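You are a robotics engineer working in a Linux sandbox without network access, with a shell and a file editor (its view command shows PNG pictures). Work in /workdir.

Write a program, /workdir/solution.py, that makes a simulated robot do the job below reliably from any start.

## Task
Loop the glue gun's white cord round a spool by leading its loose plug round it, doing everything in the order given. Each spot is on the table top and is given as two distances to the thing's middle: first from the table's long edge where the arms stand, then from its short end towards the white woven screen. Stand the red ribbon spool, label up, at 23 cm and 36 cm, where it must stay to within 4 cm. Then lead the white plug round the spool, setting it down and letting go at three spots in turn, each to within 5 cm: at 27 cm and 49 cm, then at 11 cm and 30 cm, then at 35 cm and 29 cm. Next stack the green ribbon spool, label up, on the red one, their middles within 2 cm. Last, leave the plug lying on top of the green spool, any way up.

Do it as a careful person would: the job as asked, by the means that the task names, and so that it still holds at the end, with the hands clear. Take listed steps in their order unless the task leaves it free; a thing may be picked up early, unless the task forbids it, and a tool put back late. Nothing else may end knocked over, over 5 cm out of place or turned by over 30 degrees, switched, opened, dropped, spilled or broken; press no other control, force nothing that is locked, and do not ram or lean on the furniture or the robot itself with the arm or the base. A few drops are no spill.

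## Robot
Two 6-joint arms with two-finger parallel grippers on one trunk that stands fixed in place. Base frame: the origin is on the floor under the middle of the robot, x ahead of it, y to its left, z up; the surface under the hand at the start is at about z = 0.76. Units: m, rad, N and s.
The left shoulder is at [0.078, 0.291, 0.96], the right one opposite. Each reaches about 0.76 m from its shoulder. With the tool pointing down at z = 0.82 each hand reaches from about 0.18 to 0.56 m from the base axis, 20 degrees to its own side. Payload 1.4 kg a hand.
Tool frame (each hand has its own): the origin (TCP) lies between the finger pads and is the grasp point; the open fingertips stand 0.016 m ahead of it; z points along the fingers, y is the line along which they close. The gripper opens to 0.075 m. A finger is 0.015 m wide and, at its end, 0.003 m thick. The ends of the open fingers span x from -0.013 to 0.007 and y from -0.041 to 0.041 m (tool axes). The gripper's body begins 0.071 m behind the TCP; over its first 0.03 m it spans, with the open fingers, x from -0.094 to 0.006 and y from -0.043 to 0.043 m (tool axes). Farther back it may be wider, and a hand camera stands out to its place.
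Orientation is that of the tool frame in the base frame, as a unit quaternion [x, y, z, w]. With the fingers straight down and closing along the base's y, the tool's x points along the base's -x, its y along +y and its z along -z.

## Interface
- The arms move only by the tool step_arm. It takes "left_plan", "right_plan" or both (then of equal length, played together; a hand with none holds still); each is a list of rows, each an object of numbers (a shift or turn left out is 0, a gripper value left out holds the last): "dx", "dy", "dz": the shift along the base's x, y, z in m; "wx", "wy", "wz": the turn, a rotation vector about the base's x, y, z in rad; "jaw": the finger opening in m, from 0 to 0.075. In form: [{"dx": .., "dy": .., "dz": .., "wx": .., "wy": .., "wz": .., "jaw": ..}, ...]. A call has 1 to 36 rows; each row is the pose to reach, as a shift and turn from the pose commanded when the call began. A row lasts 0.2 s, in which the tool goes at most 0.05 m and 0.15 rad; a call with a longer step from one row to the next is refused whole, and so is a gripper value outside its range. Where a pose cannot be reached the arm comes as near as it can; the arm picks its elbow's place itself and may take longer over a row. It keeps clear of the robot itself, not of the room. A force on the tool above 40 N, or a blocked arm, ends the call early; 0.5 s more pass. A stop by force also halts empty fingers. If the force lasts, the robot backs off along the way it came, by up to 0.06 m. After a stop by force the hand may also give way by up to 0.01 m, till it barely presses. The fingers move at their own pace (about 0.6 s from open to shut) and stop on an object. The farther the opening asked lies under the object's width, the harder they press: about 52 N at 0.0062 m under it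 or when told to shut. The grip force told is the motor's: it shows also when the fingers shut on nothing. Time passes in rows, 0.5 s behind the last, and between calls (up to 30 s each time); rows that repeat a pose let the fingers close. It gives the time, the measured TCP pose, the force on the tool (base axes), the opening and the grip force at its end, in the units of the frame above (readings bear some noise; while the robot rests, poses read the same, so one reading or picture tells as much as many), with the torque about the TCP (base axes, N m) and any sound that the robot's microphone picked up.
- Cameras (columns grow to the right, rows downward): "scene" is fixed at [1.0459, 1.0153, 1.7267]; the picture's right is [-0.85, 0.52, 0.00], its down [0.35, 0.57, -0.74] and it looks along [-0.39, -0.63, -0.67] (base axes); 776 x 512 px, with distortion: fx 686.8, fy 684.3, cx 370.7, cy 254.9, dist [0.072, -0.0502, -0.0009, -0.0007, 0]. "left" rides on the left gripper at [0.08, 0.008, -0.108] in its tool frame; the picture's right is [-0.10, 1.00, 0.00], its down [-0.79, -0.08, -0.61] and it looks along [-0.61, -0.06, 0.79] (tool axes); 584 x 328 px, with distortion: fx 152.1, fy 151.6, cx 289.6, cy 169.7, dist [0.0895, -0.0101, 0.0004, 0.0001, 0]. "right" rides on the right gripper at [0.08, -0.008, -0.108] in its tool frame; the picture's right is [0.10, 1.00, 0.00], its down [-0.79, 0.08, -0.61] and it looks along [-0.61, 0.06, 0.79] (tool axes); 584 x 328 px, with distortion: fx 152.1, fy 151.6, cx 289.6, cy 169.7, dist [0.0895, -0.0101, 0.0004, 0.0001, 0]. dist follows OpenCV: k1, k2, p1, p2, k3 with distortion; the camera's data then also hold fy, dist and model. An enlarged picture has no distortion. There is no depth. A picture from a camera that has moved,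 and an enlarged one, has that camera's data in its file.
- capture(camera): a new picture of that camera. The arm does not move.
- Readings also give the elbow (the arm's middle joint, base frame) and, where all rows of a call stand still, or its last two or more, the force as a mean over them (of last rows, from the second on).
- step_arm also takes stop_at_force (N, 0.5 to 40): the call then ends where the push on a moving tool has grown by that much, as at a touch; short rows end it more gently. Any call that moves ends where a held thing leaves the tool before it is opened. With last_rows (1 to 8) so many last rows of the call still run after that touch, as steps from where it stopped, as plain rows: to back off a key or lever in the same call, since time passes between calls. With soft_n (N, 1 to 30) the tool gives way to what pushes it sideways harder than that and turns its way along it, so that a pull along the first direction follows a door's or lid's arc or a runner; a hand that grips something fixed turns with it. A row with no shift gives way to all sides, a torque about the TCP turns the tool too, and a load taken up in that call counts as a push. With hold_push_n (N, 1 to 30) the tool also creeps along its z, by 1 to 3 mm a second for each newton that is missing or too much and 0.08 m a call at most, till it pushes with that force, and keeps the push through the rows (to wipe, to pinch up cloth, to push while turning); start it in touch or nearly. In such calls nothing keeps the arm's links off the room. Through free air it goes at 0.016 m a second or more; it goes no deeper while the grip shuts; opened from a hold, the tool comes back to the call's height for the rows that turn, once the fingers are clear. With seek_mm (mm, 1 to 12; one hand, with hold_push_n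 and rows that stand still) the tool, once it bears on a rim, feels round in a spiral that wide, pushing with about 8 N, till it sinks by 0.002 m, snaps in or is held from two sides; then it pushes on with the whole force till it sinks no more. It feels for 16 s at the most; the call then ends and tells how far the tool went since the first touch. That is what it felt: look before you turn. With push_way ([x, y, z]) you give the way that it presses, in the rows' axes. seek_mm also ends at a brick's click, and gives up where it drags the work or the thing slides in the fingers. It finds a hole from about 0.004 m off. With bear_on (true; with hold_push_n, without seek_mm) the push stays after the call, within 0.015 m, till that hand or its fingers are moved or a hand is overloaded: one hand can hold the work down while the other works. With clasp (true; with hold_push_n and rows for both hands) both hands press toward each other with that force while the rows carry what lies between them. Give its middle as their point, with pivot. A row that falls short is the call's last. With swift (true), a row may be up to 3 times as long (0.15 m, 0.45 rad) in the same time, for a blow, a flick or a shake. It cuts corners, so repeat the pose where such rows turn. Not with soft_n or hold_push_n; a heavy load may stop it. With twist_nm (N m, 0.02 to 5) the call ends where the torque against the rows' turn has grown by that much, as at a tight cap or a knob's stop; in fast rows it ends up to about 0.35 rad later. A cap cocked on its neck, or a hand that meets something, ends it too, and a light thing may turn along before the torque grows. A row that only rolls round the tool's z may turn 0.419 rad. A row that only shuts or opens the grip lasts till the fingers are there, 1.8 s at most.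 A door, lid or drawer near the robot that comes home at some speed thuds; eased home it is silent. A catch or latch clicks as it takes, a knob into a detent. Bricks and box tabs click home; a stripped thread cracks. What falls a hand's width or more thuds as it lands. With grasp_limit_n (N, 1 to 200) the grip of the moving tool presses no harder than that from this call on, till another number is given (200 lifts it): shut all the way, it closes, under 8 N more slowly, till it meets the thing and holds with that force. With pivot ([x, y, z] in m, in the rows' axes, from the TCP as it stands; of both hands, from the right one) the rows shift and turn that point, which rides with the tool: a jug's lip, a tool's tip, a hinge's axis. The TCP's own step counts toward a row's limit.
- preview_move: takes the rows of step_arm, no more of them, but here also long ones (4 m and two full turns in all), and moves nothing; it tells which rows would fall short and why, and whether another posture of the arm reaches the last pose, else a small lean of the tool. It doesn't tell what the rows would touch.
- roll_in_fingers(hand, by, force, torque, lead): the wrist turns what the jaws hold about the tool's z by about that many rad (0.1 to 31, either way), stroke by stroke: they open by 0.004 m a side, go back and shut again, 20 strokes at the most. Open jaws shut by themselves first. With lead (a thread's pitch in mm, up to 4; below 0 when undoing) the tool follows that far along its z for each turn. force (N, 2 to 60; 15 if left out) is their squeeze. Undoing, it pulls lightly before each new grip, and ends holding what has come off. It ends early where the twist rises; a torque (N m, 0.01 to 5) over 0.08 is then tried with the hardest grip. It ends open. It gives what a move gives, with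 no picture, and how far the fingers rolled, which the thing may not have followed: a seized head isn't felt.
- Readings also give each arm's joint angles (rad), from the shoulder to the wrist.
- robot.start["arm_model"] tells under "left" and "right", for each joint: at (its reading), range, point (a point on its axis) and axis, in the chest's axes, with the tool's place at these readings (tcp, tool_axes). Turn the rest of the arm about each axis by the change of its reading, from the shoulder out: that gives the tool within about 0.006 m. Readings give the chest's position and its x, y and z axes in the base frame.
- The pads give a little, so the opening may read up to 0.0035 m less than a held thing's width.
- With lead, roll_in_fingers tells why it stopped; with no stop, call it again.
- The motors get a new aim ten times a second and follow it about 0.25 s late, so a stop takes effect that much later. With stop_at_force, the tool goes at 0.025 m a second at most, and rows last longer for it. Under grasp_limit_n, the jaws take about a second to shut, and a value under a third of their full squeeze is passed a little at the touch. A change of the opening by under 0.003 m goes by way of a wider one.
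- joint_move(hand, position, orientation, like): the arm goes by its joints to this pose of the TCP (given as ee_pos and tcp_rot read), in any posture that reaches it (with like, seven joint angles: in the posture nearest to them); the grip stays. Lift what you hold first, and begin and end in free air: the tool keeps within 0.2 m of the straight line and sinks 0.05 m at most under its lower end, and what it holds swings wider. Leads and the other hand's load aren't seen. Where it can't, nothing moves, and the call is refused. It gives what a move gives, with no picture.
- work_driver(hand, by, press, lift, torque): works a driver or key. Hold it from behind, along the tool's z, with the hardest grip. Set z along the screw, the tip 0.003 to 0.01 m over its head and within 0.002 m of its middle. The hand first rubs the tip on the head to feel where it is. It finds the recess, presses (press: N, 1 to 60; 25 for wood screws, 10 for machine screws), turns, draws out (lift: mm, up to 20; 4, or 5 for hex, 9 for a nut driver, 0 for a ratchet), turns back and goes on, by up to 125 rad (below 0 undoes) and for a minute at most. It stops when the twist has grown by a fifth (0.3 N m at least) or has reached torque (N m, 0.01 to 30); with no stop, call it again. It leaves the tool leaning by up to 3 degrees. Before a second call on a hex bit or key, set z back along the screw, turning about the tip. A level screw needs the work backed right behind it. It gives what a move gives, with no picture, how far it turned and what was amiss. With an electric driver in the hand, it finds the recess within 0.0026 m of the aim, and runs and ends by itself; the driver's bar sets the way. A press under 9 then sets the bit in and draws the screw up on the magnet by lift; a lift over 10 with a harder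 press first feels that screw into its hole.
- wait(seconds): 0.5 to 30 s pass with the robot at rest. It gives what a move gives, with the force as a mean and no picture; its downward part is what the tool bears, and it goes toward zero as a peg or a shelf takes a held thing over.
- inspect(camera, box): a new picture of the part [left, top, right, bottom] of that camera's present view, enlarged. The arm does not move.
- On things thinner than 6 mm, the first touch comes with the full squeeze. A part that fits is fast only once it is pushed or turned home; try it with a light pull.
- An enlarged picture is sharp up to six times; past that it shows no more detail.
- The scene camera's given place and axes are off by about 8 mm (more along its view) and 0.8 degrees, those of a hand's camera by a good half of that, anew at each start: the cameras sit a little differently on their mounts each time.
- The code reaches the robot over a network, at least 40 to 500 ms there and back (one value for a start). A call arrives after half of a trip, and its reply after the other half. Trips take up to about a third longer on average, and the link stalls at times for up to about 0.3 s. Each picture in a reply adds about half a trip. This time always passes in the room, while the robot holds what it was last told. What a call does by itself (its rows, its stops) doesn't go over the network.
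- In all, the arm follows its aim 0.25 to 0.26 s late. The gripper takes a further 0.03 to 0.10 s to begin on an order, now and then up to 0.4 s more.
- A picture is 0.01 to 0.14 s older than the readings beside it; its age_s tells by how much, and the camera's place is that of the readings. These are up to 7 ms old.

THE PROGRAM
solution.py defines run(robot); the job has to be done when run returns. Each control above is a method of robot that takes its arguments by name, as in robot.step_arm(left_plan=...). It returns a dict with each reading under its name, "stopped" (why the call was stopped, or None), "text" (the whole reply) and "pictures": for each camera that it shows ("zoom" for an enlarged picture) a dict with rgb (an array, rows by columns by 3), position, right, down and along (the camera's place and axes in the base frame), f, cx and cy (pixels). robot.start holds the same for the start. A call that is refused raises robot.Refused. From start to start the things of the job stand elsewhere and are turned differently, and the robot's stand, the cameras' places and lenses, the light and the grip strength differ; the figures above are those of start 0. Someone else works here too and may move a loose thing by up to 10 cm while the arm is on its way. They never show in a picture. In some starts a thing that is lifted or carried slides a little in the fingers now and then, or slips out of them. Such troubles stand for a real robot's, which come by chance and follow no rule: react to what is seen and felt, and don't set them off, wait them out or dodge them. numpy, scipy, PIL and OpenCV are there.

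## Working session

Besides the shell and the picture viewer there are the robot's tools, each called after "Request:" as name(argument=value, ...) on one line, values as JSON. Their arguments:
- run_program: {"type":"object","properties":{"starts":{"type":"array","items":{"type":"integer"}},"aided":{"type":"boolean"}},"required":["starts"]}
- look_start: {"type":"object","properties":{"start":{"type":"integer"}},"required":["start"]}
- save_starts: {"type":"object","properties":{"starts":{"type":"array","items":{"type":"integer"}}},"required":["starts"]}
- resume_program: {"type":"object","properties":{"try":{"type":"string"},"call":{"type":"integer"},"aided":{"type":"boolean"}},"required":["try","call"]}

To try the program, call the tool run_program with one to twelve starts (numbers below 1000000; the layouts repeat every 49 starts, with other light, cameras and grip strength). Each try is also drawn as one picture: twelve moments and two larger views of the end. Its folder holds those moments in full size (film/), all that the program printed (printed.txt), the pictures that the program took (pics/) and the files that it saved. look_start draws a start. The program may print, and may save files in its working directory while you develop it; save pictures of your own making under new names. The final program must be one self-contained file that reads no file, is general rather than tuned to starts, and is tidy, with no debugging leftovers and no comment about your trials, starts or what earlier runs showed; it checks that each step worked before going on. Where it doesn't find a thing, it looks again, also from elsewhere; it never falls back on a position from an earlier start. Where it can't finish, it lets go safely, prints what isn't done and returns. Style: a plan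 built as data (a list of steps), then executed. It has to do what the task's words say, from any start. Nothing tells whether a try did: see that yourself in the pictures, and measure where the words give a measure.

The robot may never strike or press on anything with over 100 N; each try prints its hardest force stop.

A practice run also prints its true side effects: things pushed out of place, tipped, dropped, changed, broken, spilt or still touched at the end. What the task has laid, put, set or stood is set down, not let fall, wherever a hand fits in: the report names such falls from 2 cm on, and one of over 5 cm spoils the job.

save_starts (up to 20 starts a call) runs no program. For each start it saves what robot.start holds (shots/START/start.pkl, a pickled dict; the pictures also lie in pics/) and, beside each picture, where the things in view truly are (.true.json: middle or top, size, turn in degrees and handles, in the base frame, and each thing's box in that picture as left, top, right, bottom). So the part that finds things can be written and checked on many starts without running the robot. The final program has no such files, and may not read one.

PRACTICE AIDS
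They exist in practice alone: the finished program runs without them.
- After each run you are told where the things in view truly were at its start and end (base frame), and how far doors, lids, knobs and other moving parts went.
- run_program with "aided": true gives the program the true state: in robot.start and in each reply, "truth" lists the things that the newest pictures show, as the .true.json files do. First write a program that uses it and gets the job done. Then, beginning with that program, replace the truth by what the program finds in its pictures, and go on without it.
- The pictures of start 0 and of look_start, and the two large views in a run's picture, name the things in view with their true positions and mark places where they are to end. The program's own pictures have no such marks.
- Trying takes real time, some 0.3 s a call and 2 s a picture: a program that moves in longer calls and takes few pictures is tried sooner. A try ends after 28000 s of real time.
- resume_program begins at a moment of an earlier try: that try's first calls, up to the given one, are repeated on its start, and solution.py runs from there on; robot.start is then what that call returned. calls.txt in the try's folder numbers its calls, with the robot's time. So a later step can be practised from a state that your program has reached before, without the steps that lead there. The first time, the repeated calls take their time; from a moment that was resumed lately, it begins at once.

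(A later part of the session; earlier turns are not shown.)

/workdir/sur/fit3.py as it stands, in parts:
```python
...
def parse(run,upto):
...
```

```bash
cd /workdir; python3 final.py; cat src/b_view.py; python3 -m pyflakes solution.py 2>&1 | head
```

```text
1457 lines; longest 140
# ---------------------------------------------------------------- seeing

class View:
    """A picture together with the geometry of the camera that took it."""

    def __init__(self, picture, shift=0.0):
        self.rgb = picture["rgb"].astype(np.float32)
        self.position = np.array(picture["position"]) + shift
        self.axes = np.array([picture["right"], picture["down"], picture["along"]])
        self.focal = np.array([picture["f"], picture.get("fy", picture["f"])])
        self.centre = np.array([picture["cx"], picture["cy"]])
        self.dist = np.array(picture.get("dist", np.zeros(5)), float)
        self.size = np.array(self.rgb.shape[1::-1])
        self.clear = np.ones(self.rgb.shape[:2], np.uint8)

    def hide(self, solids):
        """Mark what lies behind these convex solids as not shown."""
        for corners in solids:
            cv2.fillConvexPoly(self.clear, cv2.convexHull(self.project(corners).round().astype(np.int32)), 0)

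    def project(self, points):
        """Pixels of points in the base frame."""
        local = (points - self.position) @ self.axes.T
        x, y = np.moveaxis(local[..., :2] / np.maximum(local[..., 2:], 1e-4), -1, 0)
        field = np.sum((np.maximum(abs(self.centre), abs(self.size - self.centre)) / self.focal) ** 2)
        r2 = np.minimum(x * x + y * y, min(field, 4.5))
        k1, k2, _, _, k3 = self.dist
        scale = 1 + r2 * (k1 + r2 * (k2 + r2 * k3))
        return np.clip(np.stack([x * scale, y * scale], -1) * self.focal + self.centre, -2e4, 2e4)

    def rays(self, pixels):
        flat = (np.reshape(pixels, (-1, 1, 2)) - self.centre) / self.focal
        flat = cv2.undistortPoints(flat, np.eye(3), self.dist)[:, 0]
        return unit(np.c_[flat, np.ones(len(flat))] @ self.axes).reshape(np.shape(pixels)[:-1] + (3,))

    def nearest(self, point, guess, doubt, depth_doubt=np.inf):
        """The place on the line of sight through a point that best suits a guess (doubt by axis) and the point's depth."""
        sight = point - self.position
        weights, own = sight / doubt ** 2, sight @ sight / depth_doubt ** 2
        return self.position + sight * ((guess - self.position) @ weights + own) / (sight @ weights + own)

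    def sample(self, points):
        """The picture resampled at a grid of points, and which of them it shows."""
        pixels = self.project(points).astype(np.float32)
        shown = cv2.remap(self.clear, pixels, None, cv2.INTER_NEAREST) > 0
        return cv2.remap(self.rgb, pixels, None, cv2.INTER_LINEAR, borderMode=cv2.BORDER_REPLICATE), shown

    def from_above(self, centre, half, step):
        """The level of centre seen from above, rows along x and columns along y: picture, shown, points."""
        x, y = (np.arange(-round(h / step), round(h / step) + 1) * step for h in np.broadcast_to(half, 2))
        points = centre + np.stack(np.meshgrid(x, y, [0.0], indexing="ij"), -1)[:, :, 0]
        return (*self.sample(points), points)


def blur(image, sigma):
    return cv2.GaussianBlur(image.astype(np.float32), (0, 0), sigma)


def correlate(image, kernel):
    return cv2.filter2D(image.astype(np.float32), -1, kernel.astype(np.float32), borderType=cv2.BORDER_CONSTANT)


def table_colour(view):
    """The colour of the bare table top in this picture."""
    rgb, shown, _ = view.from_above(np.array([0.45, 0.0, TABLE_Z]), (0.2, 0.3), 0.005)
    pixels = rgb[shown] if shown.sum() > 50 else view.rgb.reshape(-1, 3)
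    light = pixels.sum(1)
    return np.median(pixels[light >= np.percentile(light, 40)], axis=0)


def find_edge(points, weight, inward, spread=0.2):
    """The straight line through the most edge points, as (point on it, inward normal), or None."""
    best = (0.0, None, None)
    for angle in np.arange(-spread, spread, 0.003):
        normal = turn_z(angle) @ inward
        offsets = points @ normal
        votes, bins = np.histogram(offsets, np.arange(-1.5, 1.5, 0.002), weights=weight)
        votes = ndimage.uniform_filter1d(votes, 3) * 3
        if votes.max() > best[0]:
            best = (votes.max(), normal, bins[votes.argmax()] + 0.001)
    support, normal, offset = best
    if support < 0.08:
        return None
    on_line = points[abs(points @ normal - offset) < 0.004]
    middle = on_line.mean(0)
    across = np.r_[np.linalg.svd((on_line - middle)[:, :2], full_matrices=False)[2][1], 0.0]
    return middle, across * np.sign(across @ inward), support


def table_edge(view, inward, centre, half):
    """The table top's edge that faces the given way, within half of centre."""
    step = 0.002
    rgb, shown, points = view.from_above(at_height(centre, TABLE_Z), half, step)
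    tone = np.log(blur(rgb, 1.0) + 8) - np.log(table_colour(view) + 8)
    light = tone.mean(2)
    like_table = shown & (light > -0.75) & (np.ptp(tone, axis=2) < 0.22)
    axis, sign = int(abs(inward[1])), int(inward.sum())
    rise = sign * np.gradient(light, axis=axis)
    inside = np.roll(ndimage.uniform_filter1d(like_table * 1.0, 13, axis), -9 * sign, axis)
    outside = np.roll(ndimage.uniform_filter1d(light, 9, axis), 6 * sign, axis)
    crest = (rise > 0.035) & (rise >= ndimage.maximum_filter1d(rise, 5, axis))
    crest &= (inside > 0.9) & (outside < np.roll(light, -4 * sign, axis) - 0.2)
    crest &= ndimage.binary_erosion(shown, iterations=5)
    return find_edge(points[crest], np.full(crest.sum(), step), inward)


def colour_share(rgb, white, colour):
    """How red or green each pixel is, from 0 to 1."""
    r, g, b = np.moveaxis(rgb / white, -1, 0)
    if colour == "red":
        return np.clip(((r - np.maximum(g, b)) / (r + 0.1) - 0.12) / 0.2, 0, 1)
    return np.clip(((g - np.maximum(r, b - 0.03)) / (g + 0.1) - 0.04) / 0.1, 0, 1)


def ring(inner, outer):
    """An averaging kernel over a ring, radii in pixels."""
    n = int(outer) + 2
    radius = np.hypot(*np.mgrid[-n:n + 1, -n:n + 1])
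    kernel = np.clip(radius - inner + 0.5, 0, 1) * np.clip(outer - radius + 0.5, 0, 1)
    return kernel / kernel.sum()


def ring_angles(kernel):
    """The direction of each pixel of a kernel from its middle."""
    n = len(kernel) // 2
    return np.arctan2(*np.mgrid[-n:n + 1, -n:n + 1][::-1])


def spot_spool(view, colour, centre, half):
    """Rough middle of the top of the spool of this colour within half of centre, or None."""
    step = 0.003
    rgb, shown, points = view.from_above(centre, half, step)
    share = colour_share(rgb, table_colour(view), colour) * shown
    score = correlate(share, ring(-1, 0.028 / step)) - 2 * correlate(share, ring(0.075 / step, 0.09 / step))
    best = np.unravel_index(score.argmax(), score.shape)
    return points[best] if score[best] > 0.1 else None


def edge_tensor(rgb, sigma, floor):
    """Strength of edges (0 to 1) times cos and sin of twice their normal's angle."""
    tone = np.log(blur(rgb, sigma) + 10)
    tone = np.dstack([tone.mean(2), 2 * (tone[..., 2] - tone[..., 0])])
    a, b = np.gradient(tone, axis=(0, 1))
    aa, bb, ab = (a * a).sum(2), (b * b).sum(2), (a * b).sum(2)
    norm = aa + bb + floor ** 2
    return (aa - bb) / norm, 2 * ab / norm


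def ribbon_band(eye, scale, step):
    """An averaging kernel over the ribbon that shows beside a spool's top, given the eye's place from that top."""
    drop, rim = 0.028 / (0.028 + eye[2] / scale), SPOOL_RADIUS * scale / step
    shift = eye[:2] * drop / step
    n = int(rim + min(abs(shift).max(), rim))
    x, y = np.mgrid[-n:n + 1, -n:n + 1]
    band = (np.hypot(x - shift[0], y - shift[1]) < RIBBON_RADIUS * scale * (1 - drop) / step - 2) & (np.hypot(x, y) > rim + 2)
    return band / max(band.sum(), 0.5 * rim ** 2)


def measure_spool(view, colour, guess):
    """Middle of a spool's top from its label, rim and ribbon, whose size gives the distance; None if they don't show."""
    step, white = 0.0007, table_colour(view)
    rgb, shown, points = view.from_above(guess, 0.075, step)
    cos2, sin2 = (part * shown for part in edge_tensor(rgb, 1.2, 0.02))
    share = (colour_share(rgb, white, colour) - 2 * colour_share(rgb, white, OTHER_COLOUR[colour])) * shown
    unlike_rim = abs(share) + np.clip((0.45 - (rgb / white).mean(2)) / 0.2, 0, 1) * shown
    best, top = 0.56, None
    for scale in np.arange(0.76, 1.28, 0.012):
        label, rim = LABEL_RADIUS * scale / step, SPOOL_RADIUS * scale / step
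        score = 0.3 * correlate(share, ring(label - 5, label - 2)) - 0.5 * correlate(unlike_rim, ring(label + 2, rim - 2))
        for radius, weight in ((label, 0.6), (rim, 0.4)):
            kernel = ring(radius - 0.7, radius + 0.7)
            angle = 2 * ring_angles(kernel)
            score += weight * (correlate(cos2, kernel * np.cos(angle)) + correlate(sin2, kernel * np.sin(angle)))
        score /= np.maximum(correlate(shown, ring(label, rim)), 0.65)
        score += 0.3 * correlate(share, ribbon_band(view.position - guess, scale, step))
        if score.max() > best:
            middle = points[np.unravel_index(score.argmax(), score.shape)]
            best, top = score.max(), view.position + (middle - view.position) / scale
    measure_spool.best = best  # DEV
    return top


def label_hidden(view, colour, top):
    """The share of a spool's label that something broader than its print, or than a cord, hides."""
    rgb, shown, points = view.from_above(top, 0.04, 0.001)
    label = shown & (gap(points, top) < LABEL_RADIUS - 0.002)
    other = ndimage.binary_opening(colour_share(rgb, table_colour(view), colour) < 0.3, ring(-1, 5) > 0)
    return (other & label).sum() / max(label.sum(), 1000)


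def measure_foot(view, colour, guess):
    """Middle of a spool's foot on the level of guess, from the near lower edge of its ribbon; None if that is hidden."""
    step = 0.001
    rgb, shown, points = view.from_above(guess, 0.08, step)
    share, score = colour_share(rgb, table_colour(view), colour) * shown, 0.0
    for inner, outer, weight in ((-0.003, 0.0, 1), (0.0, 0.003, -1), (0.003, 0.03, -2)):
        kernel = ring((RIBBON_RADIUS + inner) / step, (RIBBON_RADIUS + outer) / step)
        kernel *= np.cos(ring_angles(kernel) - heading(view.position - guess)) > 0.4
        score = score + weight * correlate(share, kernel / kernel.sum())
    best = np.unravel_index(score.argmax(), score.shape)
    return points[best] if score[best] > 0.25 else None


def camera_shift(view, pos, rot, opening):
    """How far a hand camera truly sits from its stated place (tool axes), judged by the fingertips; or None."""
    step, n = 0.00025, 28
    middle = pos + rot @ FINGERTIP
    sight = unit(middle - view.position)
    across = unit(rot[:, 1] - sight * (sight @ rot[:, 1]))
    back = np.cross(across, sight) * -np.sign(np.cross(across, sight) @ rot[:, 0])
    rows, cols = np.mgrid[-n:n + 1, -n:n + 1] * step
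    tips, strengths = [], []
    for side in (-1, 1):
        nominal = middle + side * rot[:, 1] * (opening / 2 + 0.001)
        a, b = np.mgrid[-90:91, -90:91] * step
        points = nominal + a[..., None] * back + side * b[..., None] * across
        light = np.log(blur(view.sample(points)[0].mean(2), 1.0) + 10)
        inside = (rows > 0) & (cols > -0.0009 - 0.1 * rows) & (cols < 0.0011 + 0.62 * rows)
        outside = ndimage.binary_dilation(inside, iterations=7) & ~inside
        score = correlate(light, outside / outside.sum() - inside / inside.sum())[n:-n, n:-n]
        best = np.unravel_index(score.argmax(), score.shape)
        tips.append(points[n:-n, n:-n][best])
        strengths.append(score[best])
    apart = tips[1] - tips[0]
    scale = (opening + 0.002) / np.linalg.norm(apart)
    if min(strengths) < 0.5 or abs(scale - 1) > 0.17 or abs(unit(apart) @ back) > 0.04:
        return None
    return rot.T @ (middle - view.position - scale * (np.mean(tips, 0) - view.position))
python3.13: No module named pyflakes
```

```bash
cd /workdir; python3 - <<'E'
import ast,re,collections
s=open('solution.py').read(); t=ast.parse(s)
names=[n.name for n in ast.walk(t) if isinstance(n,(ast.FunctionDef,ast.ClassDef))]+[x.id for n in t.body if isinstance(n,ast.Assign) for tg in n.targets for x in ast.walk(tg) if isinstance(x,ast.Name)]
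print([n for n in names if len(re.findall(r'\b'+n+r'\b',s))<2])
for f in ast.walk(t):
    if isinstance(f,ast.FunctionDef):
        st={n.id for n in ast.walk(f) if isinstance(n,ast.Name) and isinstance(n.ctx,ast.Store)}|{a.arg for a in f.args.args}
        ld={n.id for n in ast.walk(f) if isinstance(n,ast.Name) and isinstance(n.ctx,ast.Load)}
        if st-ld-{'_','self'}: print(f.name,st-ld-{'_','self'})
print(re.findall(r'open\(|pickle|truth',s)); print([l for l in s.split('\n') if '#' in l])
E
cp solution.py solution_v42.py
```

```text
['run', 'rays']
['truth']
["TRAVEL_Z = 0.895  # the hand's lowest point stays above this between places", "PLINTH_X, PLINTH_Z = 0.152, 0.845  # the front and the top of the robot's own plinth", '# Sizes of the things, in metres.', '# The hand, in its tool frame.', '# ---------------------------------------------------------------- seeing', "# The plug's own axes: x across its pins, y along its cord, z from the pins to its back. Origin: its body's middle.", 'PLUG_FAINT, PLUG_SURE = 0.12, 0.24  # the least scores of a plug in one picture and, as a mean, in two', 'PLUG_CLEAR = 0.32  # a score that is worth another look from near by, if the other side shows nothing', "# What a part's outline gains from an edge along it (two layers), pays for its length and gains from a whiter inside.", '# ---------------------------------------------------------------- moving', "            # If the robot's own body bars the way, the hand steps away from that and sets out again.", '# ---------------------------------------------------------------- the job', 'SPOOL_GRIP, SPOOL_FORCE = 0.011, 20  # how far under its top a spool is gripped, and how hard', 'PIN_TIP_WIDTH = 0.044  # a wider grip has caught the tip of one pin, and is taken again a little higher',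 '        # Round a plug that lies half rolled over, the fingers tip with it, so that they pass above its pins.', '                # Pushed sideways on the table, the hand would stick and later jump: it comes down afresh instead.', '                # It hangs over the rim or has slid off: lay it afresh, aiming a little the other way.', "            # Let go, the plug yields to the cord's pull and, if it stands upright on its pins, tips towards its sleeve.", "# Spots: from the table's long edge and from its short end. Routes add the plug's height and its turn in degrees.", '# The springy cord would push the light spool off its spot, so the routes round it lift the cord clear of it.']
```

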